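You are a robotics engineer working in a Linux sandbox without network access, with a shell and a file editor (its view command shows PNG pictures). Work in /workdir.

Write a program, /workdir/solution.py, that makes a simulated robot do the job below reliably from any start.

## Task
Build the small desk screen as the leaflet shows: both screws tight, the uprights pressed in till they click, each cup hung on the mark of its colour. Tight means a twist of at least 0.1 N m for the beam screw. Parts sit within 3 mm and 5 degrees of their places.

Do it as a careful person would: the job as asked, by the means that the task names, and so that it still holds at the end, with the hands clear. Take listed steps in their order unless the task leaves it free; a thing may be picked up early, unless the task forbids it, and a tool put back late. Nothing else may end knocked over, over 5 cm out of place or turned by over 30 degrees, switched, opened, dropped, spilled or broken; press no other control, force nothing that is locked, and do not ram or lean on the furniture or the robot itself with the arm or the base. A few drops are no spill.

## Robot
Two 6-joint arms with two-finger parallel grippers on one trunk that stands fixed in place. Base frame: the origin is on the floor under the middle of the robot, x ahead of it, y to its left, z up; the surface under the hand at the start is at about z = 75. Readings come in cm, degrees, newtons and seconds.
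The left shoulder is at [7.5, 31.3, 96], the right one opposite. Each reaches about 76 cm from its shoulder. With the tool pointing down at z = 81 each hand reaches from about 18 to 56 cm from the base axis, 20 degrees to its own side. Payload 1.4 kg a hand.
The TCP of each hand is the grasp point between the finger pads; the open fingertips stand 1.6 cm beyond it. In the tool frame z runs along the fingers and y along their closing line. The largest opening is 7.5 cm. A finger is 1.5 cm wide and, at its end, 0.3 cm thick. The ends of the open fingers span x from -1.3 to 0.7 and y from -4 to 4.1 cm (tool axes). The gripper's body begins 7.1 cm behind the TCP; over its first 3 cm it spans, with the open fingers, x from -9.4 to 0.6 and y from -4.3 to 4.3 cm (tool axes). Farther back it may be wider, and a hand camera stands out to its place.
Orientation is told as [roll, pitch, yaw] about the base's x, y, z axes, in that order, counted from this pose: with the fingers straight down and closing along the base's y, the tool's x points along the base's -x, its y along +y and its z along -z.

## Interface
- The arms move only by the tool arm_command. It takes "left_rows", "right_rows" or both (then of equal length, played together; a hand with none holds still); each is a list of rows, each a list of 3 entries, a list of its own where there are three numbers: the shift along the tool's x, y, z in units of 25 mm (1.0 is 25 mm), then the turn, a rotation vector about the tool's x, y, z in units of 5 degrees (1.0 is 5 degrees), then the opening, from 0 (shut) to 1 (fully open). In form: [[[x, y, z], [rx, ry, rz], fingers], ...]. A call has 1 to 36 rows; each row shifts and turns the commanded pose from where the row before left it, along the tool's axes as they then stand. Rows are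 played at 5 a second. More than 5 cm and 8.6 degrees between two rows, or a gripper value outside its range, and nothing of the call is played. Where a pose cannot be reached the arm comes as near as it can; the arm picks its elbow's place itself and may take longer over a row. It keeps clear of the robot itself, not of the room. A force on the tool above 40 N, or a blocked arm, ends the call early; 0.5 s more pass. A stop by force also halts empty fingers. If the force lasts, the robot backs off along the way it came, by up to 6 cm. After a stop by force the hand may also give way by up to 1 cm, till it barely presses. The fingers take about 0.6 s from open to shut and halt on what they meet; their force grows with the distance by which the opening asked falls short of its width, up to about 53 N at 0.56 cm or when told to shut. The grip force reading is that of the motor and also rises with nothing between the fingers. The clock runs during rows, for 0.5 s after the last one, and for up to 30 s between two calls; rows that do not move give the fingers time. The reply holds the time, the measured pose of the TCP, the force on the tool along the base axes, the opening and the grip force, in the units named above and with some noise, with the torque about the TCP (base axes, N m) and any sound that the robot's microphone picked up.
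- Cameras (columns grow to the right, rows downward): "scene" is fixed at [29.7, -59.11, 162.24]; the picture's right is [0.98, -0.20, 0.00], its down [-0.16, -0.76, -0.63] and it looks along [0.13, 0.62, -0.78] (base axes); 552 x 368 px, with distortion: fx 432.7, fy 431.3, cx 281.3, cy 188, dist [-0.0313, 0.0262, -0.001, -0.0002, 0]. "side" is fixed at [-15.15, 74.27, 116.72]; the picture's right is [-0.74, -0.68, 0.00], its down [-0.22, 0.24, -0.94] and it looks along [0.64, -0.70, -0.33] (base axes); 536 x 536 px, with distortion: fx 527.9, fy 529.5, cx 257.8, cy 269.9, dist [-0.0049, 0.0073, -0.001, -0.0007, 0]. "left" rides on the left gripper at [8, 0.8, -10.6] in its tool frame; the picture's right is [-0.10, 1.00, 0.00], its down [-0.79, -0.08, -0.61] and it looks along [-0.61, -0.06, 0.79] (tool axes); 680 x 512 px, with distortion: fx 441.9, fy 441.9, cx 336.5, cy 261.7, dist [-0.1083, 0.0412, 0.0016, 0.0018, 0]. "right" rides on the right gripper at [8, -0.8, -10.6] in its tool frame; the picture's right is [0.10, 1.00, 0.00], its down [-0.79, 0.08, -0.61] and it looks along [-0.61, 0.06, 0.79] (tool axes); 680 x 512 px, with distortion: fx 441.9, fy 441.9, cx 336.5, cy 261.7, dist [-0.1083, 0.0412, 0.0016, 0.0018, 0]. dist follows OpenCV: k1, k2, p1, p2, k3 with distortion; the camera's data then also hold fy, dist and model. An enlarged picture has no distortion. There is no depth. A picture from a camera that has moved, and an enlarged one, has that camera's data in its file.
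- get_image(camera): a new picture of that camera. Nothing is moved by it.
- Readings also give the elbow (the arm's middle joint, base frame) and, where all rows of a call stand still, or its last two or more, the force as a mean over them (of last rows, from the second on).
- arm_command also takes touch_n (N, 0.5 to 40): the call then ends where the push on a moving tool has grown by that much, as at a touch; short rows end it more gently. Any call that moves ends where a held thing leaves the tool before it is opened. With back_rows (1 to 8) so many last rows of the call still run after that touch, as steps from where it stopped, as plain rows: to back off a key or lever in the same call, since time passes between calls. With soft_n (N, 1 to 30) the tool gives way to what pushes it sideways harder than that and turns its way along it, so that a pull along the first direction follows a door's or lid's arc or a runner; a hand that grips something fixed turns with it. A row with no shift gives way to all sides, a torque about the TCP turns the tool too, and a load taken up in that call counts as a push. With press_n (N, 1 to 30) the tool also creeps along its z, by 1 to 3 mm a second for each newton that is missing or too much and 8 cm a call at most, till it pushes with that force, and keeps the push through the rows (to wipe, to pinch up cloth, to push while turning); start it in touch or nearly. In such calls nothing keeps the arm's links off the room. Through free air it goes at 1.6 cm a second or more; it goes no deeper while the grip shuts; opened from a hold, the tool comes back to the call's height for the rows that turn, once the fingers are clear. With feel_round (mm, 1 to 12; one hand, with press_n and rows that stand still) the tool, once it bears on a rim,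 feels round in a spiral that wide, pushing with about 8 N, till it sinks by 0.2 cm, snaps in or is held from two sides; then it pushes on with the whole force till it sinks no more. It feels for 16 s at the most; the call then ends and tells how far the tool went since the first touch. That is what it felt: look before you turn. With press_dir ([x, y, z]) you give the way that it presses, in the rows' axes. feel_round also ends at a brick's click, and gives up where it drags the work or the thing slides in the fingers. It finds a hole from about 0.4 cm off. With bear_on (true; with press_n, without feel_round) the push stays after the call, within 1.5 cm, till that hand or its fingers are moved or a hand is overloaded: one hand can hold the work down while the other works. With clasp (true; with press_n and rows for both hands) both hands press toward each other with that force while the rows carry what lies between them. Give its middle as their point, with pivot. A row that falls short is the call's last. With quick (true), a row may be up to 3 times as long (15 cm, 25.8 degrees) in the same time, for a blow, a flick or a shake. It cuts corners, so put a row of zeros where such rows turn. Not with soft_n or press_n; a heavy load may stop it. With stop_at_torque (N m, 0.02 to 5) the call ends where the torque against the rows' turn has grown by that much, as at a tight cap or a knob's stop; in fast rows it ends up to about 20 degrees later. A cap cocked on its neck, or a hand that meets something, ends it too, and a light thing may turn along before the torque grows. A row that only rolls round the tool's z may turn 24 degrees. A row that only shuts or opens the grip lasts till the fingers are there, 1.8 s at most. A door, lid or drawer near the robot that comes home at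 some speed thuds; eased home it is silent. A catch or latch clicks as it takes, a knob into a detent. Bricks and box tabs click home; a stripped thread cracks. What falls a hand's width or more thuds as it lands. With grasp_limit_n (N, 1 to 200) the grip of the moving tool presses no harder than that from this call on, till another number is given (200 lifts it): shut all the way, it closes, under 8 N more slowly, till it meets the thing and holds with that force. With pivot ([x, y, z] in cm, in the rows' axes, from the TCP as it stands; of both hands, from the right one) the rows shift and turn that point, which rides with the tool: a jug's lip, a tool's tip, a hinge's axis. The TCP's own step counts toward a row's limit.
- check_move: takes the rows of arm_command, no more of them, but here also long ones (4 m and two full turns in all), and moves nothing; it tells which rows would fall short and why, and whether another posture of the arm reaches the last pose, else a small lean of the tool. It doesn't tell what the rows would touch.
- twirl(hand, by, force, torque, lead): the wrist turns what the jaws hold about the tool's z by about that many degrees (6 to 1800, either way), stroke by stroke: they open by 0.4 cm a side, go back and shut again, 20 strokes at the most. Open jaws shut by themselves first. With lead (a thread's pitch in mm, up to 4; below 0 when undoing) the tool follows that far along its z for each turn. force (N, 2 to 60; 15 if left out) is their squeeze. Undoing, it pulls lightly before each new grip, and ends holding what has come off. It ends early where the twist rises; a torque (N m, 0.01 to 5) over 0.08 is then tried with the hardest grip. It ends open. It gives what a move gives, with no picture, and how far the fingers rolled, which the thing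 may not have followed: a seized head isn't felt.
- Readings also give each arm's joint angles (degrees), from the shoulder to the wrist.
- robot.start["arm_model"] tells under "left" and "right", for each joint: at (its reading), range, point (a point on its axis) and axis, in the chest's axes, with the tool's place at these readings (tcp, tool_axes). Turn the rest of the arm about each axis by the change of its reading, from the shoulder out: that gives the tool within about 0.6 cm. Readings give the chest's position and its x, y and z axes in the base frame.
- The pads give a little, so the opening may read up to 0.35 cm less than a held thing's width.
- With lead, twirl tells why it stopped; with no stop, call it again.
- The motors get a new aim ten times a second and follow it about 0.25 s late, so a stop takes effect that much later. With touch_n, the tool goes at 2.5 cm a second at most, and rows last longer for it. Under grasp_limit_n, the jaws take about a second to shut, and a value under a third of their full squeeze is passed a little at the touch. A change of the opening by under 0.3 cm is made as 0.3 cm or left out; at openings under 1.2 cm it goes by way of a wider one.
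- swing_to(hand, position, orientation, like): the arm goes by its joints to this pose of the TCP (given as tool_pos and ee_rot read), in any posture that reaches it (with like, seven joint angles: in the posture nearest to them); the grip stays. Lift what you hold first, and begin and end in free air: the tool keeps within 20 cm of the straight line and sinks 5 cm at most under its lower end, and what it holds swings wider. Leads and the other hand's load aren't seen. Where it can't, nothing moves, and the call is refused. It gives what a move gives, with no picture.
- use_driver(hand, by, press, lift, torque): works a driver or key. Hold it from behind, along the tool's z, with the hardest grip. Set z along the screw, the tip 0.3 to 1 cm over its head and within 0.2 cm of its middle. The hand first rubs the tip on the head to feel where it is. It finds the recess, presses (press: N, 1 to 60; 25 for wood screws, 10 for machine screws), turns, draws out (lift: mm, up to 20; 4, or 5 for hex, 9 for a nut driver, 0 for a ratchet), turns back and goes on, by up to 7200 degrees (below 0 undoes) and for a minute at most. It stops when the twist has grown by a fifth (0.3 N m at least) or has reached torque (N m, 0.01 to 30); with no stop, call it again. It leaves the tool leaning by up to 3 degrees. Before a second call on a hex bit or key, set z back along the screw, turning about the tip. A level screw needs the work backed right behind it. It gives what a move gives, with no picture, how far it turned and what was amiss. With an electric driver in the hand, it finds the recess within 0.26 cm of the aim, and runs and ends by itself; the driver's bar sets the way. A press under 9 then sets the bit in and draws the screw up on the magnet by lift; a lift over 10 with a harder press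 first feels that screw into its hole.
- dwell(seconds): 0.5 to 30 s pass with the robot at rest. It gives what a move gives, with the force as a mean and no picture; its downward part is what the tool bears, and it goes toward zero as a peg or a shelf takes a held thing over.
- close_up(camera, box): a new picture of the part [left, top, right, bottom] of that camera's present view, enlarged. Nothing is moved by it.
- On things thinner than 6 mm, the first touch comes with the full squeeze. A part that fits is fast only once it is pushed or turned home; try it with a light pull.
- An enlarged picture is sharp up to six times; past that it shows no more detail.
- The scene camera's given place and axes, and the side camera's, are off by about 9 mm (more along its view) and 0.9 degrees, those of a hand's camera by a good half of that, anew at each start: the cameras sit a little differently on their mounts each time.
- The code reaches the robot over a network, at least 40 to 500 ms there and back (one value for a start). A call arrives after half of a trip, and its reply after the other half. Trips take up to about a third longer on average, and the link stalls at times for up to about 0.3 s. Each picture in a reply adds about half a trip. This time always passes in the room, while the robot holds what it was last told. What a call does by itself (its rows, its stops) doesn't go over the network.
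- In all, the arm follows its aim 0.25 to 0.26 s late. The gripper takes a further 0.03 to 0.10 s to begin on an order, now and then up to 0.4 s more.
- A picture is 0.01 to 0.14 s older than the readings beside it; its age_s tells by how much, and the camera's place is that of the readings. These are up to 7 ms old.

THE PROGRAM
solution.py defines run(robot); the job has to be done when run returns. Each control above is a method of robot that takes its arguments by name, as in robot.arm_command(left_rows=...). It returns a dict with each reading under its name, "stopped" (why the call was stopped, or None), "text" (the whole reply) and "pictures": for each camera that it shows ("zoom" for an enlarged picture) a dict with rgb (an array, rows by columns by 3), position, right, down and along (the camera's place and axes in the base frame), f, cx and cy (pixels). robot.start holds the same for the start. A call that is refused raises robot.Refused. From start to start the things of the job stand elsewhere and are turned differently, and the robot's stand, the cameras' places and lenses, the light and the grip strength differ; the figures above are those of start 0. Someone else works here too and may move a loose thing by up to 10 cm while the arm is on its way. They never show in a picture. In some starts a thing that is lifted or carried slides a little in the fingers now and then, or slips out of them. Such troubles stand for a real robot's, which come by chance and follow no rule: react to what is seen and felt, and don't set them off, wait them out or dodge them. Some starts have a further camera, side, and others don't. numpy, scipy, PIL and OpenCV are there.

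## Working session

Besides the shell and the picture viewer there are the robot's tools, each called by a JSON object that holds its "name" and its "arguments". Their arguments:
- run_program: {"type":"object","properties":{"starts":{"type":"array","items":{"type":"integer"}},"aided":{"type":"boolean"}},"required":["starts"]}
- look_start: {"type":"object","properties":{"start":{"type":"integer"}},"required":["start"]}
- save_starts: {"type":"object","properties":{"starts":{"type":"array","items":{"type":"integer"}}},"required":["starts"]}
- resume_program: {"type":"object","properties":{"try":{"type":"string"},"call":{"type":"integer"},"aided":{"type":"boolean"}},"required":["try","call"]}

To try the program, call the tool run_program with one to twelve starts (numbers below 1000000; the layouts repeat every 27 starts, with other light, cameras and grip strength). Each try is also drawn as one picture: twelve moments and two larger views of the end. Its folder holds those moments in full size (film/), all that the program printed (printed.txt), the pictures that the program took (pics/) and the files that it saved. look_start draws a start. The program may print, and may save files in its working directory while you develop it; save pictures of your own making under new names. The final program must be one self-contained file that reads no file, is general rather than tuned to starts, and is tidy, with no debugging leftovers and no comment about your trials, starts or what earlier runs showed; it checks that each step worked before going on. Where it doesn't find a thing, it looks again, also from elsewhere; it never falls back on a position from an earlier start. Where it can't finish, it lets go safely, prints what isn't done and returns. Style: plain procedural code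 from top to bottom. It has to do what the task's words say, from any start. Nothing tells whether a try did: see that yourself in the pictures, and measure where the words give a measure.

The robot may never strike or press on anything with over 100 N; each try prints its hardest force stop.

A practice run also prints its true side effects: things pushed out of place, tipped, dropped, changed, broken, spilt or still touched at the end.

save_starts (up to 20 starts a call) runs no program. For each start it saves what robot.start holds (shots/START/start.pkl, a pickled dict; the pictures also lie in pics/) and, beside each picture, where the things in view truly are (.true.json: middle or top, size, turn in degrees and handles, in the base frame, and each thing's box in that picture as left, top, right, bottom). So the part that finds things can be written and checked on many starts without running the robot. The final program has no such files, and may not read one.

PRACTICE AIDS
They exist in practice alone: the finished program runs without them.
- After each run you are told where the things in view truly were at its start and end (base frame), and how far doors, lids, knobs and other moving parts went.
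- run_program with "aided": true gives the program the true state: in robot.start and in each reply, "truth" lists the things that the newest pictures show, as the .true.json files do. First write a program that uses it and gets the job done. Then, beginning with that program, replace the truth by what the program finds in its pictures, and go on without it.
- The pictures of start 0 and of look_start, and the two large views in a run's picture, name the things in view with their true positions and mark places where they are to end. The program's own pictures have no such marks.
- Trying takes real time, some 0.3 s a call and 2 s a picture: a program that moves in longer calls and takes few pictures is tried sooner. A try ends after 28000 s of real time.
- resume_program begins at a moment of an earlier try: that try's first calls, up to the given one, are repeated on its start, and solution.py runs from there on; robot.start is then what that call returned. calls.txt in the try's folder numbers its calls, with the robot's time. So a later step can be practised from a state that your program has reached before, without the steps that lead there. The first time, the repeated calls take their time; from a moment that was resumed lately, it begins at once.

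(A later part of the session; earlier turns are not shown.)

```bash
cd /workdir/dev; cat geo.py kin.py parts.py belief.py
```

```text
from trace0 import *
from itertools import product

import cv2
import numpy as np
from scipy.sparse.csgraph import dijkstra
from scipy.spatial import ConvexHull
from scipy.spatial.transform import Rotation

# ---------------------------------------------------------------- geometry (cm, degrees)

HANDS = ("left", "right")
SIDE = {"left": 1, "right": -1}
OTHER = {"left": "right", "right": "left"}
TABLE = 75.0
X, Y, Z = np.eye(3)
DOWN = np.diag([-1.0, 1.0, -1.0])


def unit(v):
    return v / (np.linalg.norm(v, axis=-1, keepdims=True) + 1e-12)


def turn(axis, degrees):
    return cv2.Rodrigues(np.asarray(axis, float) * np.radians(degrees))[0]


def turn_vector(R):
    """The rotation vector of R, in degrees."""
    v = np.array([R[2, 1] - R[1, 2], R[0, 2] - R[2, 0], R[1, 0] - R[0, 1]]) / 2
    sine, cosine = np.linalg.norm(v), (np.trace(R) - 1) / 2
    if cosine < -0.99:
        return np.degrees(cv2.Rodrigues(np.ascontiguousarray(R))[0].ravel())
    return unit(v) * np.degrees(np.arctan2(sine, cosine))


def pose(R=np.eye(3), p=(0, 0, 0)):
    T = np.eye(4)
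    T[:3, :3], T[:3, 3] = R, p
    return T


def shift(x=0.0, y=0.0, z=0.0):
    return pose(p=(x, y, z))


def spin(axis, degrees):
    return pose(turn(axis, degrees))


def flat_pose(x, y, yaw, z=TABLE):
    return pose(turn(Z, yaw), (x, y, z))


def flat_poses(places):
    """The poses of any number of places (x, y, yaw)."""
    T, angle = np.zeros(places.shape[:-1] + (4, 4)) + np.eye(4), np.radians(places[..., 2])
    T[..., 0, 0], T[..., 0, 1], T[..., 1, 0], T[..., 1, 1] = np.cos(angle), -np.sin(angle), np.sin(angle), np.cos(angle)
    T[..., :2, 3] = places[..., :2]
    return T


def inverse(T):
    return pose(T[:3, :3].T, -T[:3, :3].T @ T[:3, 3])


def apply(T, points):
    return np.asarray(points, float) @ T[:3, :3].T + T[:3, 3]


def nudge(v):
    """The pose of a small motion: three shifts, then a rotation vector."""
    return pose(turn(v[3:], 1.0), v[:3])


def gap(A, B):
    """The small motion, in A's axes, that leads from A to B."""
    D = inverse(A) @ B
    return np.r_[D[:3, 3], turn_vector(D[:3, :3])]


def pose_distance(A, B):
    """The larger of the shift between two poses and a third of the degrees between them."""
    move = gap(A, B)
    return max(np.linalg.norm(move[:3]), np.linalg.norm(move[3:]) / 3)


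def carry_over(T):
    """The matrix that tells a small motion of frame T in the axes that T is given in."""
    R, p = T[:3, :3], T[:3, 3]
    A = np.zeros((6, 6))
    A[:3, :3] = A[3:, 3:] = R
    A[:3, 3:] = np.radians(np.cross(p, R.T).T)
    return A


def yaw_of(T):
    return np.degrees(np.arctan2(T[1, 0], T[0, 0]))


def tilt_of(T):
    return np.degrees(np.arccos(np.clip(T[2, 2], -1, 1)))


def wrap(degrees, period=360.0):
    return (degrees + period / 2) % period - period / 2
from see import *
# ---------------------------------------------------------------- the arms' geometry

BASE = {"left": np.array([6.0, 30.0, 96.0]), "right": np.array([6.0, -30.0, 96.0])}
LINKS = np.array([[0, 0, 0], [2, 0, 0], [0, 0, 26.4], [24.5, 0, 6], [0, 0, -7.4], [0, 0, 0]])
AXES = [2, 1, 1, 1, 0, 2]
ZEROS = np.array([0, 0, 90, 90, 0, 0])
FLANGE = pose(DOWN, (-4.4, 0, -16.63))
LOWEST = np.array([-140, -80, 0, -88, -88, -118])
HIGHEST = np.array([140, 118, 160, 88, 88, 118])
MASSES = [(1, (0, 0, 13), 1.0), (2, (14, 0, 5), 0.9), (3, (0, 0, -5), 0.4), (4, (0, 0, 0), 0.3), (6, (-3, 0, -9), 0.8)]
GIVE = [0, 0.04, 0.08, 0.37, 0.71]
FINGER_EDGES = [(-1, [(0.666, 0.388, 1.322), (0.691, 0.803, -1.14), (0.705, 2.542, -5.354), (0.683, 2.561, -6.247)]),
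                (-1, [(0.527, 0.073, 1.668), (-0.675, 0.028, 1.452), (-4.519, 0.225, -2.992)]),
                (1, [(0.654, 0.277, 1.41), (0.682, 0.712, -1.135), (0.669, 2.31, -4.931), (0.425, 2.485, -6.505)]),
                (1, [(0.344, -0.044, 1.906), (-1.248, -0.071, 0.695), (-4.667, 0.158, -3.113)]),
                (1, [(0.747, -3.091, -6.349), (0.679, 2.467, -6.29)])]
FINGER_WAIST = [(0.7, 0, -1.14), (0.7, 0.78, -1.14), (-2.9, 0, -1.14), (-2.9, 0.4, -1.14)]
FINGER_TIP = [(0.68, 0, 1.65), (-0.75, 0, 1.65), (0.68, 0.33, 1.65), (-0.75, 0.3, 1.65)]
FINGER_ROOT = [(0.7, 0, -6.3), (0.7, 2.55, -5.2), (0.7, 2.55, -6.3), (-9.4, 0, -6.3), (-9.4, 0.5, -6.3), (-7.5, 0, -5.3)]
FINGER_PIECES = {side: [hull(np.array(FINGER_WAIST + end) * [1, side, 1], 0.1) for end in (FINGER_TIP, FINGER_ROOT)] for side in (-1, 1)}
FINGER_SPHERES = [(0.5, 1.47, 0.17), (-0.6, 1.47, 0.17), (0.45, 0.5, 0.26), (-0.5, 0.5, 0.24), (-1.35, 0.5, 0.22),
                  (0.35, -0.8, 0.37), (-1, -0.8, 0.33), (-2.3, -0.8, 0.3), (0.1, -2.4, 0.65), (-1.9, -2.4, 0.5),
                  (-3.6, -2.4, 0.4), (-0.2, -4.1, 1.0), (-3, -4.1, 0.8), (-5.3, -4.1, 0.6), (-0.5, -5.6, 1.3),
                  (-3.5, -5.6, 1.0), (-6.3, -5.6, 0.9), (-8.7, -5.8, 0.7)]
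ARM_SPHERES = ([(6, x, y, -8.2, 1.9) for x in (-1.2, -4.4, -7.6) for y in (-2.8, 0, 2.8)]
               + [(6, -4.4, 0, -12, 3.5), (6, -4.4, 0, -16.6, 3.5), (6, 2, 0, -12, 1), (6, 5, 0, -12, 1.2), (6, 8.7, 0, -11.6, 2.4)]
               + [(3, 0, 0, 0, 4), (3, 0, 0, -4, 3.5), (3, 6.5, 0, -7.4, 4.2), (2, 0, 0, 0, 5)]
               + [(2, x, 0, 6, 3) for x in (2, 6, 10, 14, 18, 21)] + [(1, 0, 0, z, 3.5) for z in (4, 10, 16, 21)])


def link_frames(hand, angles):
    """The frames of the six joints and of the tool, for any number of sets of joint angles."""
    angles = np.radians(np.asarray(angles, float) - ZEROS)
    T, frames = pose(p=BASE[hand]), []
    for j, axis in enumerate(AXES):
        step = np.zeros(angles.shape[:-1] + (4, 4)) + pose(p=LINKS[j])
        u, v, c, s = (axis + 1) % 3, (axis + 2) % 3, np.cos(angles[..., j]), np.sin(angles[..., j])
        step[..., u, u], step[..., u, v], step[..., v, u], step[..., v, v] = c, -s, s, c
        T = T @ step
        frames.append(T)
    return frames + [T @ FLANGE]


def joints_for(hand, T):
    """Joint angles that put the tool at T (any number of poses), and how far the arm is from stretched."""
    x, z = T[..., :3, 0], T[..., :3, 2]
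    wrist = T[..., :3, 3] - 16.63 * z - 4.4 * x - BASE[hand]
    first = np.arctan2(wrist[..., 1], wrist[..., 0])
    out = np.stack([np.cos(first), np.sin(first), 0 * first], -1)
    side = np.cross(Z, out)
    pitch = np.arctan2(-(z * out).sum(-1), -z[..., 2])
    reach, rise = (wrist * out).sum(-1) - 2 + 7.4 * np.sin(pitch), wrist[..., 2] + 7.4 * np.cos(pitch)
    upper, fore, span = 26.4, np.hypot(24.5, 6), np.hypot(reach, rise)
    bend = np.arccos(np.clip((span ** 2 - upper ** 2 - fore ** 2) / (2 * upper * fore), -1, 1))
    second = np.arctan2(reach, rise) - np.arctan2(fore * np.sin(bend), upper + fore * np.cos(bend))
    third = bend + np.arctan2(6, 24.5)
    fifth = np.arcsin(np.clip((z * side).sum(-1), -1, 1))
    axle = out * np.cos(pitch)[..., None] - Z * np.sin(pitch)[..., None]
    sixth = np.arctan2((np.cross(axle, x) * z).sum(-1), -(axle * x).sum(-1))
    angles = np.degrees(np.stack([first, second, third, pitch + np.pi - second - third, fifth, sixth], -1))
    return angles, upper + fore - span


def sag(hand, angles):
    """How far the links hang below what the motors read, by their own weight."""
    frames, droop = link_frames(hand, angles), np.zeros(np.shape(angles))
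    for link, point, mass in MASSES:
        place = frames[link][..., :3, :] @ np.r_[point, 1]
        for j in range(1, min(link + 1, 5)):
            lever = np.cross(Z, place - frames[j][..., :3, 3])
            droop[..., j] += GIVE[j] * 0.0981 * mass * (lever * frames[j][..., :3, AXES[j]]).sum(-1)
    return droop


def camera_mount(hand):
    along = unit(np.array([-0.6093, -0.0598 * SIDE[hand], 0.7907]))
    right = np.array([-0.0976 * SIDE[hand], 0.9952, 0])
    right = unit(right - along * (right @ along))
    return pose(np.c_[right, np.cross(along, right), along], (7.955, 0.782 * SIDE[hand], -10.63))


def finger_outline(hand, width):
    edges = []
    for side, corners in FINGER_EDGES:
        corners = (np.array(corners) + [0, width / 2, 0]) * [1, side * SIDE[hand], 1]
        edges += [line(a, b, X, X) for a, b in zip(corners, corners[1:])]
    return shape([], edges)


def body_solids(frames, width, with_camera):
    """The parts of an arm that may hide something from a camera."""
    tool = frames[6]
    solids = [(tool @ shift(y=side * width / 2),) + piece for side in (-1, 1) for piece in FINGER_PIECES[side]]
    solids += [(tool,) + box((-9.4, -6.4, -10.1), (0.85, 6.4, -6.15))]
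    if with_camera:
        solids += [(tool,) + drum(-4.4, 0, 3.2, -20, -10), (tool,) + box((-2, -2.6, -13.5), (10.7, 2.6, -9.7)),
                   (frames[3],) + box((-3.5, -3.5, -11), (10, 3.5, 3.5)), (frames[2],) + box((-4, -3, 2), (24, 3, 9))]
    return solids


def body_spheres(frames, width):
    """Centres and radii of spheres that enclose an arm, the more loosely the farther from its fingertips."""
    fingers = [(6, x, side * (width / 2 + r), z, r) for x, z, r in FINGER_SPHERES for side in (-1, 1)]
    table = np.array(fingers + ARM_SPHERES)
    centres = [frames[k][..., None, :3, :3] @ table[table[:, 0] == k, 1:4, None] + frames[k][..., None, :3, 3:] for k in (6, 3, 2, 1)]
    return np.concatenate(centres, -3)[..., 0], table[:, 4] + np.where(table[:, 0] == 6, np.clip(-table[:, 3] / 12, 0, 0.7), 0.8)
from kin import *
# ---------------------------------------------------------------- the parts of the kit
# Each part has its origin in the middle of the face that it rests on; long parts lie along x.
# The screen's front is on the foot's -y side, and a cup's hook points along the cup's +y.

STUD, POST, MARK = 10.0, 17.2, 10.5
CUPS = {"pen": (2.3, 3.35, 8.9), "clip": (2.5, 3.35, 5.4), "note": (2.9, 3.15, 6.9)}
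HOOK, LIP = 2.68, 0.36
SPACERS, SCREWS, UPRIGHTS = ("spacer 1", "spacer 2"), ("screw 1", "screw 2"), ("upright 1", "upright 2")
SLATS = ("brown slat", "beige slat", "teal slat")
FITTINGS = {"screw 1": shift(7.26, -1.5, 3), "screw 2": shift(3.26, -1.5, 3),
            "upright 1": shift(-0.26, 1.5, 2.8), "upright 2": shift(-6.26, 1.5, 2.8)}


def end_patches(colour, near, far, half, z):
    """Patches on the top of a long part: one all along it and one at each end."""
    return [patch(colour, (a, -half, z), (b, half, z)) for a, b in ((-far, far), (-far, -near), (near, far))]


def foot_shape():
    mark = [(-1.3, -2.69, 0.8), (1.3, -2.69, 0.8), (0, -4.62, 0.8)]
    edges = [rounded_rim((-17, 17), (-5, 5), 1.56, 0.8, Z, 0.13), rounded_rim((-17, 17), (-5, 5), 1.56, 0, -Z, 0.13, 0.3)]
    edges += [line(mark[i], mark[i - 1]) for i in range(3)]
    for x in (-STUD, STUD):
        edges += [rod(x, 0, 0.6, 0.8, 4.6, 0.5), ring((x, 0, 4.79), 0.6, radius=0.16), ring((x, 0, 4.79), 0.29, hole=True)]
    patches = [patch("dark", (-16, -4, 0.8), (16, 4, 0.8)), patch("yellow", (-0.3, -3.7, 0.8), (0.3, -3.0, 0.8), 0.2)]
    return shape([box((-17, -5, 0), (17, 5, 0.8))] + [drum(x, 0, 0.6, 0, 4.8) for x in (-STUD, STUD)], edges, patches)


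def spacer_shape():
    edges = [ring((0, 0, 3), 2.6, radius=0.045), ring((0, 0, 0), 2.6, -Z, radius=0.045, weight=0.5), rod(0, 0, 2.6, 0, 3),
             ring((0, 0, 3), 0.75, hole=True)]
    return shape([drum(0, 0, 2.6, 0, 3)], edges, [patch("white", (-1.7, -1.7, 3), (1.7, 1.7, 3))], 0)


def beam_shape():
    low, high = (-19, -2, 0), (19, 2, 2.4)
    holes = [ring((s * x, 0, 2.4), size, hole=True) for s in (-1, 1) for x, size in ((POST, 0.718), (STUD, 0.34))]
    return shape([box(low, high)], [block_edges(low, high, 0.025, 0.4)] + holes, end_patches("grey", 11, 16, 1.5, 2.4), 180)


def screw_shape():
    edges = [ring((0, 0, 0.41), 0.44), ring((0, 0, 0.28), 0.55, weight=0.5), ring((0, 0, 0), 0.55, -Z), rod(0, 0, 0.55, 0, 0.3),
             rod(0, 0, 0.3, -1.95, 0), ring((0, 0, -2), 0.3, -Z, radius=0.1)]
    solids = [drum(0, 0, 0.55, 0, 0.29), drum(0, 0, 0.43, 0, 0.41), drum(0, 0, 0.29, -2, 0)]
    return shape(solids, edges, [patch("grey", (-0.3, -0.3, 0.4), (0.3, 0.3, 0.4))], 0)


def upright_shape():
    base, peg = ((-1.39, -1.05, 0), (1.39, 1.05, 0.7)), ((-0.67, -0.67, -1.8), (0.67, 0.67, 0))
    flanges = [((-1.39, -1.05, 0.7), (1.39, -0.655, 14)), ((-1.39, 0.655, 0.7), (1.39, 1.05, 14))]
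    solids = [box(*block) for block in flanges + [base, peg]] + [box((-0.38, -0.7, 0), (0.38, 0.7, 14.1)), drum(0, 0, 0.4, 14, 15.2)]
    edges = np.vstack([block_edges(*block, 0.015) for block in flanges + [base, peg]])
    edges = [edges[edges[:, 2] < 13.9], rod(0, 0, 0.403, 14.3, 15.15), ring((0, 0, 15.3), 0.403, radius=0.19)]
    edges += [line((a * 0.38, -0.655, 0.7), (a * 0.38, 0.655, 0.7), a * X, Z, weight=0.5) for a in (-1, 1)]
    for a, b in product((-1, 1), repeat=2):
        edges.append(line((a * 0.38, b * 0.655, 0.8), (a * 0.38, b * 0.655, 14), a * X, -b * Y, weight=0.5))
        edges.append(line((-1.39, a * 0.85 + b * 0.2, 14.18), (1.39, a * 0.85 + b * 0.2, 14.18), Z, b * Y, 0.13))
    return shape(solids, edges, [patch("slate", (-0.5, 0, 1), (0.5, 0, 13))], 180)


def slat_shape(colour):
    low, high = (-16.68, -0.6, 0), (16.68, 0.6, 4.4)
    return shape([box(low, high)], [block_edges(low, high, 0.12, 0.6)], end_patches(colour, 13.5, 16.3, 0.15, 4.4), 180)


def rail_shape():
    low, high = (-19, -1.1, 0), (19, 1.1, 1.4)
    edges = [block_edges(low, high, 0.025, 0.4)] + [ring((x, 0, 1.4), 0.478, hole=True) for x in (-POST, POST)]
    edges += [line((x + side, -1.1, 1.4), (x + side, 1.1, 1.4)) for x in (-MARK, 0, MARK) for side in (-2.2, 2.2)]
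    patches = [patch(colour, (x - 1.7, -0.7, 1.4), (x + 1.7, 0.7, 1.4)) for colour, x in (("blue", -MARK), ("yellow", 0), ("red", MARK))]
    return shape([box(low, high)], edges, patches)


def cup_shape(name, colour):
    half, length, top = CUPS[name]
    back, rim = length - HOOK, top - 0.4
    plate, lip = ((-1.5, back - 0.3, rim), (1.5, length, top)), ((-1.5, length - LIP, top - 1.9), (1.5, length, top))
    bumper = (-1.17, back, 0.26), (1.17, back + 0.5, 0.95)
    edges = [rounded_rim((-half, half), (-length, back), 0.51, rim, Z, 0.1),
             rounded_rim((0.3 - half, half - 0.3), (0.3 - length, back - 0.3), 0.36, rim, Z, 0.1, 0.5, True),
             rounded_rim((-half, half), (-length, back), 0.51, 0, -Z, 0.32, 0.4)]
    edges += [line((s * half, y, 0), (s * half, y, rim), s * X, out, 0.51) for s in (-1, 1) for y, out in ((-length, -Y), (back, Y))]
    for low, high in (plate, lip, bumper):
        rows = block_edges(low, high, 0.02)
        seam = (abs(rows[:, 1] - length + LIP) < 0.05) & (rows[:, 2] > top - 0.1) & (abs(rows[:, 3]) > 0.9)
        edges.append(rows[~seam])
    solids = [box(*plate), box(*lip), box(*bumper), box((0.3 - half, 0.3 - length, 0), (half - 0.3, back - 0.3, 0.4))]
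    solids += [box((0.4 - half, y, 0), (half - 0.4, y + 0.28, rim - 0.03)) for y in (-length, back - 0.28)]
    solids += [box((x, 0.4 - length, 0), (x + 0.28, back - 0.4, rim - 0.03)) for x in (-half, half - 0.28)]
    return shape(solids, edges, [patch(colour, (0.8 - half, 0.8 - length, 1), (half - 0.8, back - 0.8, rim)),
                                 patch(colour, (-1, back, top), (1, length - 0.4, top), 0.5)])


def block_shape():
    low, high = (-9.26, -4.02, 0), (9.26, 4.02, 2.2)
    return shape([box(low, high)], [block_edges(low, high, 0.05, 0.4)], [patch("wood", (1.5, -3.5, 2.2), (8.8, 3.5, 2.2))], 180)


SHAPES = {"foot": foot_shape(), "beam": beam_shape(), "rail": rail_shape(), "block": block_shape(),
          "pen": cup_shape("pen", "blue"), "clip": cup_shape("clip", "yellow"), "note": cup_shape("note", "red"),
          "teal slat": slat_shape("teal"), "brown slat": slat_shape("brown"), "beige slat": slat_shape("beige"),
          "upright 1": upright_shape(), "upright 2": upright_shape(), "spacer 1": spacer_shape(), "spacer 2": spacer_shape(),
          "screw 1": screw_shape(), "screw 2": screw_shape()}
REST = [box((-10, -5.5, -0.6), (10, 5.5, 0))] + [box((x - 0.9, -5.5, 0), (x + 0.9, 5.5, 1.4)) for x in (-9, 9)]

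# Where each part belongs, in the foot's axes.
SEATS = {"spacer 1": shift(-STUD, 0, 0.8), "spacer 2": shift(STUD, 0, 0.8), "beam": shift(z=3.8),
         "screw 1": shift(-STUD, 0, 6.2), "screw 2": shift(STUD, 0, 6.2), "upright 1": shift(-POST, 0, 6.2), "upright 2": shift(POST, 0, 6.2),
         "brown slat": shift(z=6.9), "beige slat": shift(z=11.3), "teal slat": shift(z=15.7), "rail": shift(z=20.4)}
SEATS.update({name: shift(x, (HOOK + LIP) / 2 - CUPS[name][1], 22.2 - CUPS[name][2]) for name, x in zip(CUPS, (-MARK, 0, MARK))})


def group_shape(base, riders):
    """The shape of a thing together with the parts that stand on it, each at its pose."""
    solids, edges, patches = list(SHAPES[base]["solids"]), [SHAPES[base]["edges"]], list(SHAPES[base]["patches"][:1])
    for name, T in riders.items():
        part, offset = SHAPES[name], T[:3, 3]
        rows = part["edges"].copy()
        rows[:, :12] = (rows[:, :12].reshape(-1, 4, 3) @ T[:3, :3].T).reshape(-1, 12) + np.r_[offset, np.zeros(9)]
        edges.append(rows)
        solids += [box(low + offset, high + offset, cuts @ shift(*-offset)) for low, high, cuts in part["solids"]]
        patches += [(colour, spots + offset, 0.5) for colour, spots, _ in part["patches"][:1] if np.ptp(spots) > 2]
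    return shape(solids, edges, patches, 360 if riders else SHAPES[base]["period"])


def kind_of(name):
    return "slat" if name in SLATS else "cup" if name in CUPS else name.split()[0]
from parts import *
# ---------------------------------------------------------------- what the robot believes
# One Kalman filter holds the errors of both arms and the place of every thing. A place is told
# in the axes of the thing's carrier: the room (None), a hand, or another thing.

PLAY = np.array([0.16, 0.04, 0.03, 0.04, 0.11, 0.1])
SLACK = np.array([0.1, 0.05, 0.06, 0.09, 0.09, 0.09])
ARM_DOUBT = {"offset": [0.3, 0.5, 0.5, 1.8, 1.8, 2.2], "base": [0.9, 0.4, 0.2, 0.2, 0.45, 0.1],
             "mount": [0.36, 0.36, 0.48, 0.3, 0.3, 0.3], "slack": SLACK}
KEYS = [(hand, part) for hand in HANDS for part in ARM_DOUBT] + list(SHAPES) + ["group"]
SLOT = {key: slice(6 * i, 6 * i + 6) for i, key in enumerate(KEYS)}
COVER = np.zeros((6 * len(KEYS), 6 * len(KEYS)))
ARM, PLACE, CARRIER = {}, {}, {}
RANDOM = np.random.default_rng(1)


def read_joints(reply, hand):
    """The joint angles of a reply, sharpened by its finer reading of the tool's pose."""
    roll, pitch, yaw = reply[hand + "_ee_rot"]
    tool = pose(turn(Z, yaw) @ turn(Y, pitch) @ turn(X, roll) @ DOWN, reply[hand + "_tool_pos"])
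    q, side = reply[hand + "_joint angles"], SIDE[hand]
    angles = np.array([-side * q[0], q[1], q[3], q[4], side * (q[5] - 90), side * q[6]])
    frames = link_frames(hand, angles)
    rates, weight = joint_rates(frames, frames[6]), 1 / np.repeat([0.012, 0.05], 3) ** 2
    return angles + np.linalg.solve(rates.T @ (rates * weight[:, None]) + np.eye(6) / 0.04 ** 2, rates.T @ (weight * gap(frames[6], tool)))


def joint_rates(frames, T):
    """How frame T moves, in its own axes, for one degree of each joint."""
    return np.array([carry_over(inverse(T) @ frame)[:, 3 + axis] for frame, axis in zip(frames, AXES)]).T


def begin_belief(reply):
    COVER[:] = 0
    PLACE.clear()
    CARRIER.clear()
    for hand in HANDS:
        ARM[hand] = {"read": read_joints(reply, hand), "width": reply[hand + "_opening"], "play": np.zeros(6),
                     "offset": np.array([0, 0.3, -0.15, 0, 0, 0]), "slack": np.zeros(6),
                     "base": nudge(np.array([0, 0, -0.17, 0, -1, 0])), "mount": camera_mount(hand)}
        for part, doubt in ARM_DOUBT.items():
            loosen((hand, part), doubt)


def arm_base(hand):
    return shift(*BASE[hand]) @ ARM[hand]["base"] @ shift(*-BASE[hand])


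def arm_frames(hand, read=None):
    """Where the links and the tool truly are at these joint readings."""
    arm = ARM[hand]
    read = arm["read"] if read is None else read
    frames = link_frames(hand, read + arm["offset"] + arm["slack"] + arm["play"] + sag(hand, read))
    return [arm_base(hand) @ frame for frame in frames]


def reading_for(hand, T):
    """The joint readings at which the tool truly is at T, and the degrees of room that the joints have there."""
    arm = ARM[hand]
    angles, stretch = joints_for(hand, inverse(arm_base(hand)) @ T)
    angles = angles - arm["offset"] - arm["slack"] - arm["play"]
    read = angles - sag(hand, angles - sag(hand, angles))
    return read, np.minimum(np.minimum(read - LOWEST, HIGHEST - read).min(-1), 15 * stretch)


def arm_has_moved(hand, read):
    """Take a new reading; the links lag in their play, and what was learnt of this posture fades."""
    arm, slot = ARM[hand], SLOT[hand, "slack"]
    change = read - arm["read"]
    arm["read"], arm["play"] = read, np.clip(arm["play"] - change, -PLAY, PLAY)
    kept = np.exp(-abs(change).max() / 10 - np.minimum(abs(change), 0.5) * 10 * PLAY)
    arm["slack"] = arm["slack"] * kept
    COVER[slot] *= kept[:, None]
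    COVER[:, slot] *= kept
    loosen((hand, "slack"), SLACK * np.sqrt(1 - kept ** 2))


def where(key):
    """The pose of a thing or a hand in the room."""
    if key is None or key in HANDS:
        return arm_frames(key)[6] if key else np.eye(4)
    return where(CARRIER[key]) @ PLACE[key]


def camera_pose(hand):
    return where(hand) @ ARM[hand]["mount"]


def error_rates(key):
    """How a thing or a hand moves, in the room's axes, with each of the filter's errors."""
    rates = np.zeros((6, len(COVER)))
    if key in HANDS:
        rates[:, SLOT[key, "offset"]] = rates[:, SLOT[key, "slack"]] = joint_rates(arm_frames(key), np.eye(4))
        rates[:, SLOT[key, "base"]] = carry_over(shift(*BASE[key]) @ ARM[key]["base"])
    elif key:
        rates = error_rates(CARRIER[key])
        rates[:, SLOT[key]] = carry_over(where(key))
    return rates


def relative_rates(name, carrier):
    return carry_over(inverse(where(name))) @ (error_rates(name) - error_rates(carrier))


def loosen(key, doubt):
    COVER[SLOT[key], SLOT[key]] += np.diag(np.square(doubt))


def loosen_arms(degrees):
    for hand in HANDS:
        loosen((hand, "slack"), np.full(6, degrees))


def flat_slip(name, slide, twist):
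    """The covariance of a thing's sliding and turning on what it stands on."""
    spread = np.kron(np.eye(2), where(name)[:3, :3].T) * [slide, slide, 0.01, 0.02, 0.02, twist]
    return spread @ spread.T


def grip_slip(name, slide, twist):
    """The covariance of a thing's sliding and turning between the fingers."""
    spread = carry_over(inverse(PLACE[name])) * [slide, slide / 5, slide, twist / 3, twist, twist / 5]
    return spread @ spread.T


def loosen_flat(name, slide, twist):
    COVER[SLOT[name], SLOT[name]] += flat_slip(name, slide, twist)


def loosen_grip(name, slide, twist):
    COVER[SLOT[name], SLOT[name]] += grip_slip(name, slide, twist)


def forget(name):
    COVER[SLOT[name]] = COVER[:, SLOT[name]] = 0
    PLACE.pop(name, None)
    CARRIER.pop(name, None)


def believe(name, carrier, place, doubt):
    forget(name)
    PLACE[name], CARRIER[name] = place, carrier
    loosen(name, doubt)


def attach(name, carrier):
    """From now on the thing rides with another carrier."""
    rates = relative_rates(name, carrier)
    PLACE[name], CARRIER[name] = inverse(where(carrier)) @ where(name), carrier
    COVER[SLOT[name]] = rates @ COVER
    COVER[:, SLOT[name]] = COVER @ rates.T


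def relabel(name, likeness):
    """Give a thing other axes, in which it looks the same."""
    rates, PLACE[name] = carry_over(inverse(likeness)), PLACE[name] @ likeness
    COVER[SLOT[name]] = rates @ COVER[SLOT[name]]
    COVER[:, SLOT[name]] = COVER[:, SLOT[name]] @ rates.T


def learn(rates, matrix, vector):
    """Take in a measurement, given as information about the motion that these rates describe."""
    spread = COVER @ rates.T
    gain = spread @ np.linalg.inv(np.eye(6) + matrix @ rates @ spread)
    change = gain @ vector
    COVER[:] -= gain @ matrix @ spread.T
    COVER[:] = (COVER + COVER.T) / 2
    for name in PLACE:
        PLACE[name] = PLACE[name] @ nudge(change[SLOT[name]])
    for hand, arm in ARM.items():
        for part in ("offset", "slack"):
            arm[part] = arm[part] + change[SLOT[hand, part]]
        for part in ("base", "mount"):
            arm[part] = arm[part] @ nudge(change[SLOT[hand, part]])


def suppose(name, carrier, place, doubt):
    """Take in that a thing is near this place on a carrier, as its fit or its support demands."""
    matrix = np.diag(1 / np.square(doubt))
    learn(relative_rates(name, carrier), matrix, matrix @ gap(where(name), where(carrier) @ place))


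def riders_of(name):
    return {other: PLACE[other] for other in PLACE if CARRIER[other] == name}


def held_by(hand):
    return next(iter(riders_of(hand)), None)
```

```bash
cd /workdir/dev; cat move.py plan.py
```

```text
from find import *
# ---------------------------------------------------------------- driving the soft joints
# A joint moves only once its aim leads it by more than its friction. Long moves carry that lead
# along; the last millimetres are made by short pulses, after which the aim returns to rest.

FRICTION = np.array([0.4, 1.1, 0.9, 0.7, 0.6, 0.6])
REST_LEAD = np.array([0, -0.15, -0.15, 0, 0, 0])
STIFFNESS = 100 * np.radians([80, 80, 80, 16, 16, 16])
PULSE_FLOOR = np.array([1.0, 1.7, 1.5, 1.0, 1.1, 1.1])
PULSE_GAIN = np.array([0.35, 0.35, 0.65, 0.33, 0.4, 0.4])
JOINT_SETS = [[3, 4, 5], [0, 3, 4, 5], [1, 3, 4, 5], [0, 1, 3, 4, 5], [0, 1, 2, 3, 4, 5]]
SHOULDER, ELBOW = np.eye(6)[1:3]
OPEN = 7.5
WEIGHT = {"beam": 3.0, "rail": 1.2, "cup": 0.5, "slat": 0.6}


def begin_driving(robot):
    for hand in HANDS:
        ARM[hand].update(grip=OPEN, held=0, dropped=False, refused=[], threshold=np.array([PULSE_FLOOR] * 2))
        take_aim(robot, hand)


def take_readings(reply):
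    for hand in HANDS:
        arm_has_moved(hand, read_joints(reply, hand))
        ARM[hand]["width"] = reply[hand + "_opening"]
    return reply


def force_lead(hand, read, force, point):
    """The lead of the aim that makes a point of the tool (in the tool's axes) push with this force."""
    frames = link_frames(hand, read)
    return force @ joint_rates(frames, shift(*apply(frames[6], point)))[:3] * np.degrees(1) / STIFFNESS


def rest_aim(hand, read):
    """The aim under which the arm, with its load, stays at these readings."""
    name = held_by(hand)
    load = force_lead(hand, read, WEIGHT.get(kind_of(name), 0) * Z, PLACE[name][:3, 3]) if name else 0
    return read + REST_LEAD + load


def take_aim(robot, hand):
    """In free air, set the aim anew after a call that has left it unknown."""
    aim = np.clip(rest_aim(hand, ARM[hand]["read"]), LOWEST + 1, HIGHEST - 1)
    T = link_frames(hand, aim)[6]
    R = T[:3, :3] @ DOWN
    angles = np.degrees([np.arctan2(R[2, 1], R[2, 2]), -np.arcsin(R[2, 0]), np.arctan2(R[1, 0], R[0, 0])])
    try:
        take_readings(robot.swing_to(hand=hand, position=T[:3, 3].tolist(), orientation=angles.tolist()))
        ARM[hand].update(aim=aim, lost=False)
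    except robot.Refused:
        trace("REFUSED swing", hand, aim)  #dbg
        ARM[hand].update(aim=ARM[hand].get("aim", aim), lost=False)


def play(robot, hand, aims, **options):
    """Send the arm through a list of aims, one row each, or more where a row would be too long."""
    arm, rows, ends = ARM[hand], [], []
    for aim in np.clip(aims, LOWEST - 1, HIGHEST + 1):
        last = ends[-1] if ends else arm["aim"]
        step = gap(link_frames(hand, last)[6], link_frames(hand, aim)[6])
        pieces = 1 + int(max(np.linalg.norm(step[:3]) / 4.5, np.linalg.norm(step[3:]) / 8))
        frames = link_frames(hand, np.linspace(last, aim, pieces + 1))[6]
        for before, after, end in zip(frames, frames[1:], np.linspace(last, aim, pieces + 1)[1:]):
            step = gap(before, after)
            rows.append([(step[:3] / 2.5).tolist(), (step[3:] / 5).tolist(), arm["grip"] / OPEN])
            ends.append(end)
    for first in range(0, len(rows), 36):
        reply = take_readings(robot.arm_command(**{hand + "_rows": rows[first:first + 36]}, **options))
        arm["aim"] = ends[first:first + 36][-1]
        reply["stopped"] = reply["stopped"] or "out of reach" * ("out of reach" in reply["text"])
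        if reply["stopped"]:
            trace("STOPPED", hand, reply["stopped"])  #dbg
            arm["aim"] = rest_aim(hand, arm["read"])
            arm["dropped"] |= "left the tool" in reply["stopped"]
            break
    arm["lost"] |= bool(reply["stopped"])
    return reply


def set_grip(robot, hand, width, **options):
    ARM[hand]["grip"] = float(np.clip(width, 0, OPEN))
    return play(robot, hand, [ARM[hand]["aim"]] * 2, **options)


def track(robot, hand, reads, push=0 * Z):
    """Move through a list of joint readings, a row each, pushing with a force on the way."""
    arm, reads = ARM[hand], np.array(reads)
    ahead = np.gradient(np.vstack([arm["read"], reads]), axis=0)[1:] if len(reads) > 1 else reads - arm["read"]
    heading = np.clip(ahead * len(reads) / 0.25, -1, 1)
    aims = [rest_aim(hand, read) + FRICTION * sign + force_lead(hand, read, push, 0 * Z) for read, sign in zip(reads, heading)]
    first = aims[0] - reads[0] + arm["read"]
    for read in reads[:-1]:
        arm_has_moved(hand, read)
    reply = play(robot, hand, [first] + aims + [aims[-1], aims[-1] if push.any() else rest_aim(hand, reads[-1])])
    trace("  track", hand, len(reads), "miss", arm["read"] - reads[-1], *([held_by(hand), force_lead(hand, arm["read"], Z, PLACE[held_by(hand)][:3, 3])] if held_by(hand) else []))  #dbg
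    return reply


def relax(robot, hand):
    return play(robot, hand, np.linspace(ARM[hand]["aim"], rest_aim(hand, ARM[hand]["read"]), 4)[1:])


def straight_way(hand, start, goal, count):
    move = gap(start, goal)
    return reading_for(hand, np.array([start @ nudge(move * part) for part in np.linspace(0, 1, count + 1)[1:]]))


def glide(robot, hand, goal, stride=0.8, push=0 * Z):
    """Move the tool along a straight line, by about stride cm a row and as far as the joints allow."""
    reads, room = straight_way(hand, where(hand), goal, 2 + int(pose_distance(where(hand), goal) / stride))
    count = np.cumprod(room > min(reading_for(hand, where(hand))[1], 0) - 0.3).sum()
    trace("GLIDE CUT", hand, count, len(reads)) if count < len(reads) else 0  #dbg
    if count:
        track(robot, hand, reads[:count], push)


def pulse(robot, hand, wanted):
    """Tap the joints on by small angles, and learn from the outcome how hard each has to be tapped."""
    arm = ARM[hand]
    before, sign = arm["read"], np.sign(wanted) * (abs(wanted) > 0.012)
    size = np.minimum(abs(wanted + arm["play"] + sign * PLAY), 0.45)
    slot = (sign > 0).astype(int), np.arange(6)
    rest, tap = rest_aim(hand, before), sign * (arm["threshold"][slot] + size / PULSE_GAIN)
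    play(robot, hand, [rest + tap * (1 - ELBOW), rest] + [rest, rest + tap * ELBOW, rest] * bool(tap @ ELBOW))
    short = np.clip(size - sign * (arm["read"] - before), -0.15, 0.1) * abs(sign)
    arm["threshold"][slot] = np.clip(arm["threshold"][slot] + 0.5 * short / PULSE_GAIN, 0.5 * PULSE_FLOOR, 1.7 * PULSE_FLOOR)
    trace("    pulse", hand, sign * size, "got", arm["read"] - before, "thr", arm["threshold"][slot] / PULSE_FLOOR)  #dbg


def settle(robot, hand, goal, tip, room, tries=10):
    """Pulse until the frame tip, which rides on the tool, is at goal; room is the miss allowed along and about its axes.

    The wrist's joints answer a pulse best, so the others are used only where it can't do without them.
    """
    for attempt in range(tries + 1):
        frames = arm_frames(hand)
        miss = gap(frames[6] @ tip, goal) / room
        trace("   settle", hand, miss * room)  #dbg
        if np.linalg.norm(miss) < 1.2 or attempt == tries or np.linalg.norm((miss * room)[:3]) > 3:
            break
        for joints in JOINT_SETS:
            rates, wanted = joint_rates(frames, frames[6] @ tip)[:, joints] / np.array(room)[:, None], np.zeros(6)
            wanted[joints] = np.linalg.solve(rates.T @ rates + 0.5 * np.eye(len(joints)), rates.T @ miss)
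            if np.linalg.norm(miss - rates @ wanted[joints]) < 0.9:
                break
        pulse(robot, hand, wanted)
from move import *
# ---------------------------------------------------------------- keeping clear

FIXTURES = {}
HOME = np.array([0, 0, 105, 65, 0, 0])


def outer_points(name):
    """Points on a thing's edges, about a centimetre apart."""
    points = SHAPES[name]["edges"][:, :3]
    return points[np.unique((points / 1.2).round(), axis=0, return_index=True)[1]]


def thing_distance(points, T, solids):
    """Distance of each point from a group of solids; far points get their distance from the box round it."""
    local = apply(inverse(T), points)
    low, high = np.min([solid[0] for solid in solids], 0), np.max([solid[1] for solid in solids], 0)
    distance = solid_distance(local, low, high, ())
    near = distance < 4
    distance[near] = np.min([solid_distance(local[near], *solid) for solid in solids], 0)
    return distance


def sphere_distance(points, centres, radii):
    flat = points.reshape(-1, 3)
    squares = (flat * flat).sum(1)[:, None] - 2 * flat @ centres.T + (centres * centres).sum(1)
    return (np.sqrt(np.maximum(squares, 0)) - radii).min(1).reshape(points.shape[:-1])


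def surroundings(hand, skip=()):
    """What a hand has to keep clear of, as (pose, solids)."""
    groups = [(np.eye(4), [solid]) for key, solid in FURNITURE.items() if key not in skip]
    groups += [group for key, group in FIXTURES.items() if key not in skip]
    return groups + [(where(name), SHAPES[name]["solids"]) for name in PLACE if name not in skip and not (hand and CARRIER[name] == hand)]


def clearance(hand, reads, width, groups, load=None, others=None):
    """For each set of readings, how near the arm and its load (points in the tool's axes) come to anything, its own links included."""
    frames = arm_frames(hand, reads)
    points, radii = body_spheres(frames, width)
    nearest = (np.linalg.norm(points[:, 30:50, None] - points[:, None, -4:], axis=-1) - radii[30:50, None] - radii[-4:]).min((1, 2)) - 1
    for refused in ARM[hand]["refused"]:
        nearest = np.minimum(nearest, joint_distance(reads, refused) / 2 - 2)
    if load is not None:
        load = load @ frames[6][:, :3, :3].transpose(0, 2, 1) + frames[6][:, None, :3, 3]
        nearest = np.minimum(nearest, (np.linalg.norm(load[:, ::3, None] - points[:, None, -11:], axis=-1) - radii[-11:]).min((1, 2)))
        points, radii = np.concatenate([points, load], 1), np.r_[radii, np.zeros(load.shape[1])]
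    other = OTHER[hand]
    for read in [ARM[other]["read"]] if others is None else others:
        centres, sizes = body_spheres(arm_frames(other, read), ARM[other]["width"])
        nearest = np.minimum(nearest, (sphere_distance(points, centres[::2], sizes[::2] + 1) - radii).min(1))
    for T, solids in groups:
        nearest = np.minimum(nearest, (thing_distance(points, T, solids) - radii).min(1))
    return nearest


def load_points(hand):
    name = held_by(hand)
    return apply(PLACE[name], outer_points(name)) if name else None


def joint_distance(a, b):
    return np.linalg.norm((a - b) * [0.8, 0.7, 0.6, 0.45, 0.45, 0.45], axis=-1)


def find_way(hand, goal, margin):
    """Corners of a path in joint space that keeps a margin from everything, save near its two ends."""
    start, groups, load = ARM[hand]["read"], surroundings(hand), load_points(hand)
    width = max(ARM[hand]["width"], ARM[hand]["grip"])
    ends = clearance(hand, np.array([start, goal]), width, groups, load) - 0.2

    def free(reads):
        needed = np.minimum(ends[0] + margin / 20 * joint_distance(reads, start), ends[1] + margin / 20 * joint_distance(reads, goal))
        return clearance(hand, reads, width, groups, load) >= np.minimum(needed, margin)

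    def passable(a, b):
        reads = np.linspace(a, b, 3 + int(joint_distance(a, b) / 1.5))
        return free(reads[2::4]).all() and free(reads).all()

    trace("  margin", margin, ends) if margin < 2 else 0  #dbg
    if passable(start, goal):
        return [start, goal]
    exits = [shift(z=up) @ arm_frames(hand, read)[6] @ shift(z=-back) for read in (start, goal) for up in (0, 4, 9, 15) for back in (0, 4, 9)]
    exits, room = reading_for(hand, np.array(exits))
    for spread in (10, 18, 35):
        nodes = start + np.clip(RANDOM.uniform(-0.3, 1.3, (250, 1)), 0, 1) * (goal - start)
        nodes[::2, 1:5] += RANDOM.uniform(0.2, 1.1, (125, 1)) * (HOME - nodes[::2])[:, 1:5]
        nodes += RANDOM.normal(size=(250, 6)) * RANDOM.uniform(0.3, 1, (250, 1)) * spread
        nodes = np.vstack([exits[room > 1], np.clip(nodes, LOWEST + [4, 4, 25, 4, 4, 4], HIGHEST - 4)])
        nodes = np.vstack([start, goal, nodes[free(nodes)][:95]])
        cost, passed = joint_distance(nodes[:, None], nodes[None]) + 3, set()
        for end in (0, 1):
            steps = nodes[end] + np.minimum(np.array([2, 5, 9])[:, None] / cost[end], 1)[..., None] * (nodes - nodes[end])
            blocked = ~free(steps.reshape(-1, 6)).reshape(3, -1).all(0)
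            cost[end, blocked] = cost[blocked, end] = np.inf
        for _ in range(200):
            lengths, before = dijkstra(cost, indices=0, return_predecessors=True)
            if np.isinf(lengths[1]):
                break
            way = [1]
            while way[0]:
                way.insert(0, before[way[0]])
            for a, b in zip(way, way[1:]):
                if (a, b) not in passed and not passable(nodes[a], nodes[b]):
                    cost[a, b] = cost[b, a] = np.inf
                    break
                passed.add((a, b))
            else:
                return nodes[way]
    return None


def travel(robot, hand, goal):
    """Go through free air to these joint readings; tells whether the arm got there."""
    if ARM[hand]["lost"]:
        take_aim(robot, hand)
    corners = next((way for way in (find_way(hand, goal, margin) for margin in (2.5, 1.5, 0.8)) if way is not None), None)
    trace("  travel", hand, goal, "corners", None if corners is None else len(corners))  #dbg
    if corners is None:
        return False
    reads = []
    for a, b in zip(corners, corners[1:]):
        part = np.linspace(0, 1, 4 + int(joint_distance(a, b) / (2.2 if held_by(hand) else 3.2)))[1:, None]
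        reads += list(a + (b - a) * (part - 0.8 * np.sin(2 * np.pi * part) / (2 * np.pi)))
    stopped = track(robot, hand, reads)["stopped"]
    if stopped == "out of reach":
        ARM[hand]["refused"].append(reads[min(joint_distance(np.array(reads), ARM[hand]["read"]).argmin() + 2, len(reads) - 1)])
    take_aim(robot, hand)
    return not stopped


def travel_to(robot, hand, tool):
    """Go through free air to this pose of the tool, if it is within reach."""
    goal, room = reading_for(hand, tool)
    trace("OUT OF REACH", hand, goal, room) if room < 0 else 0  #dbg
    return room > 0 and travel(robot, hand, goal)
```

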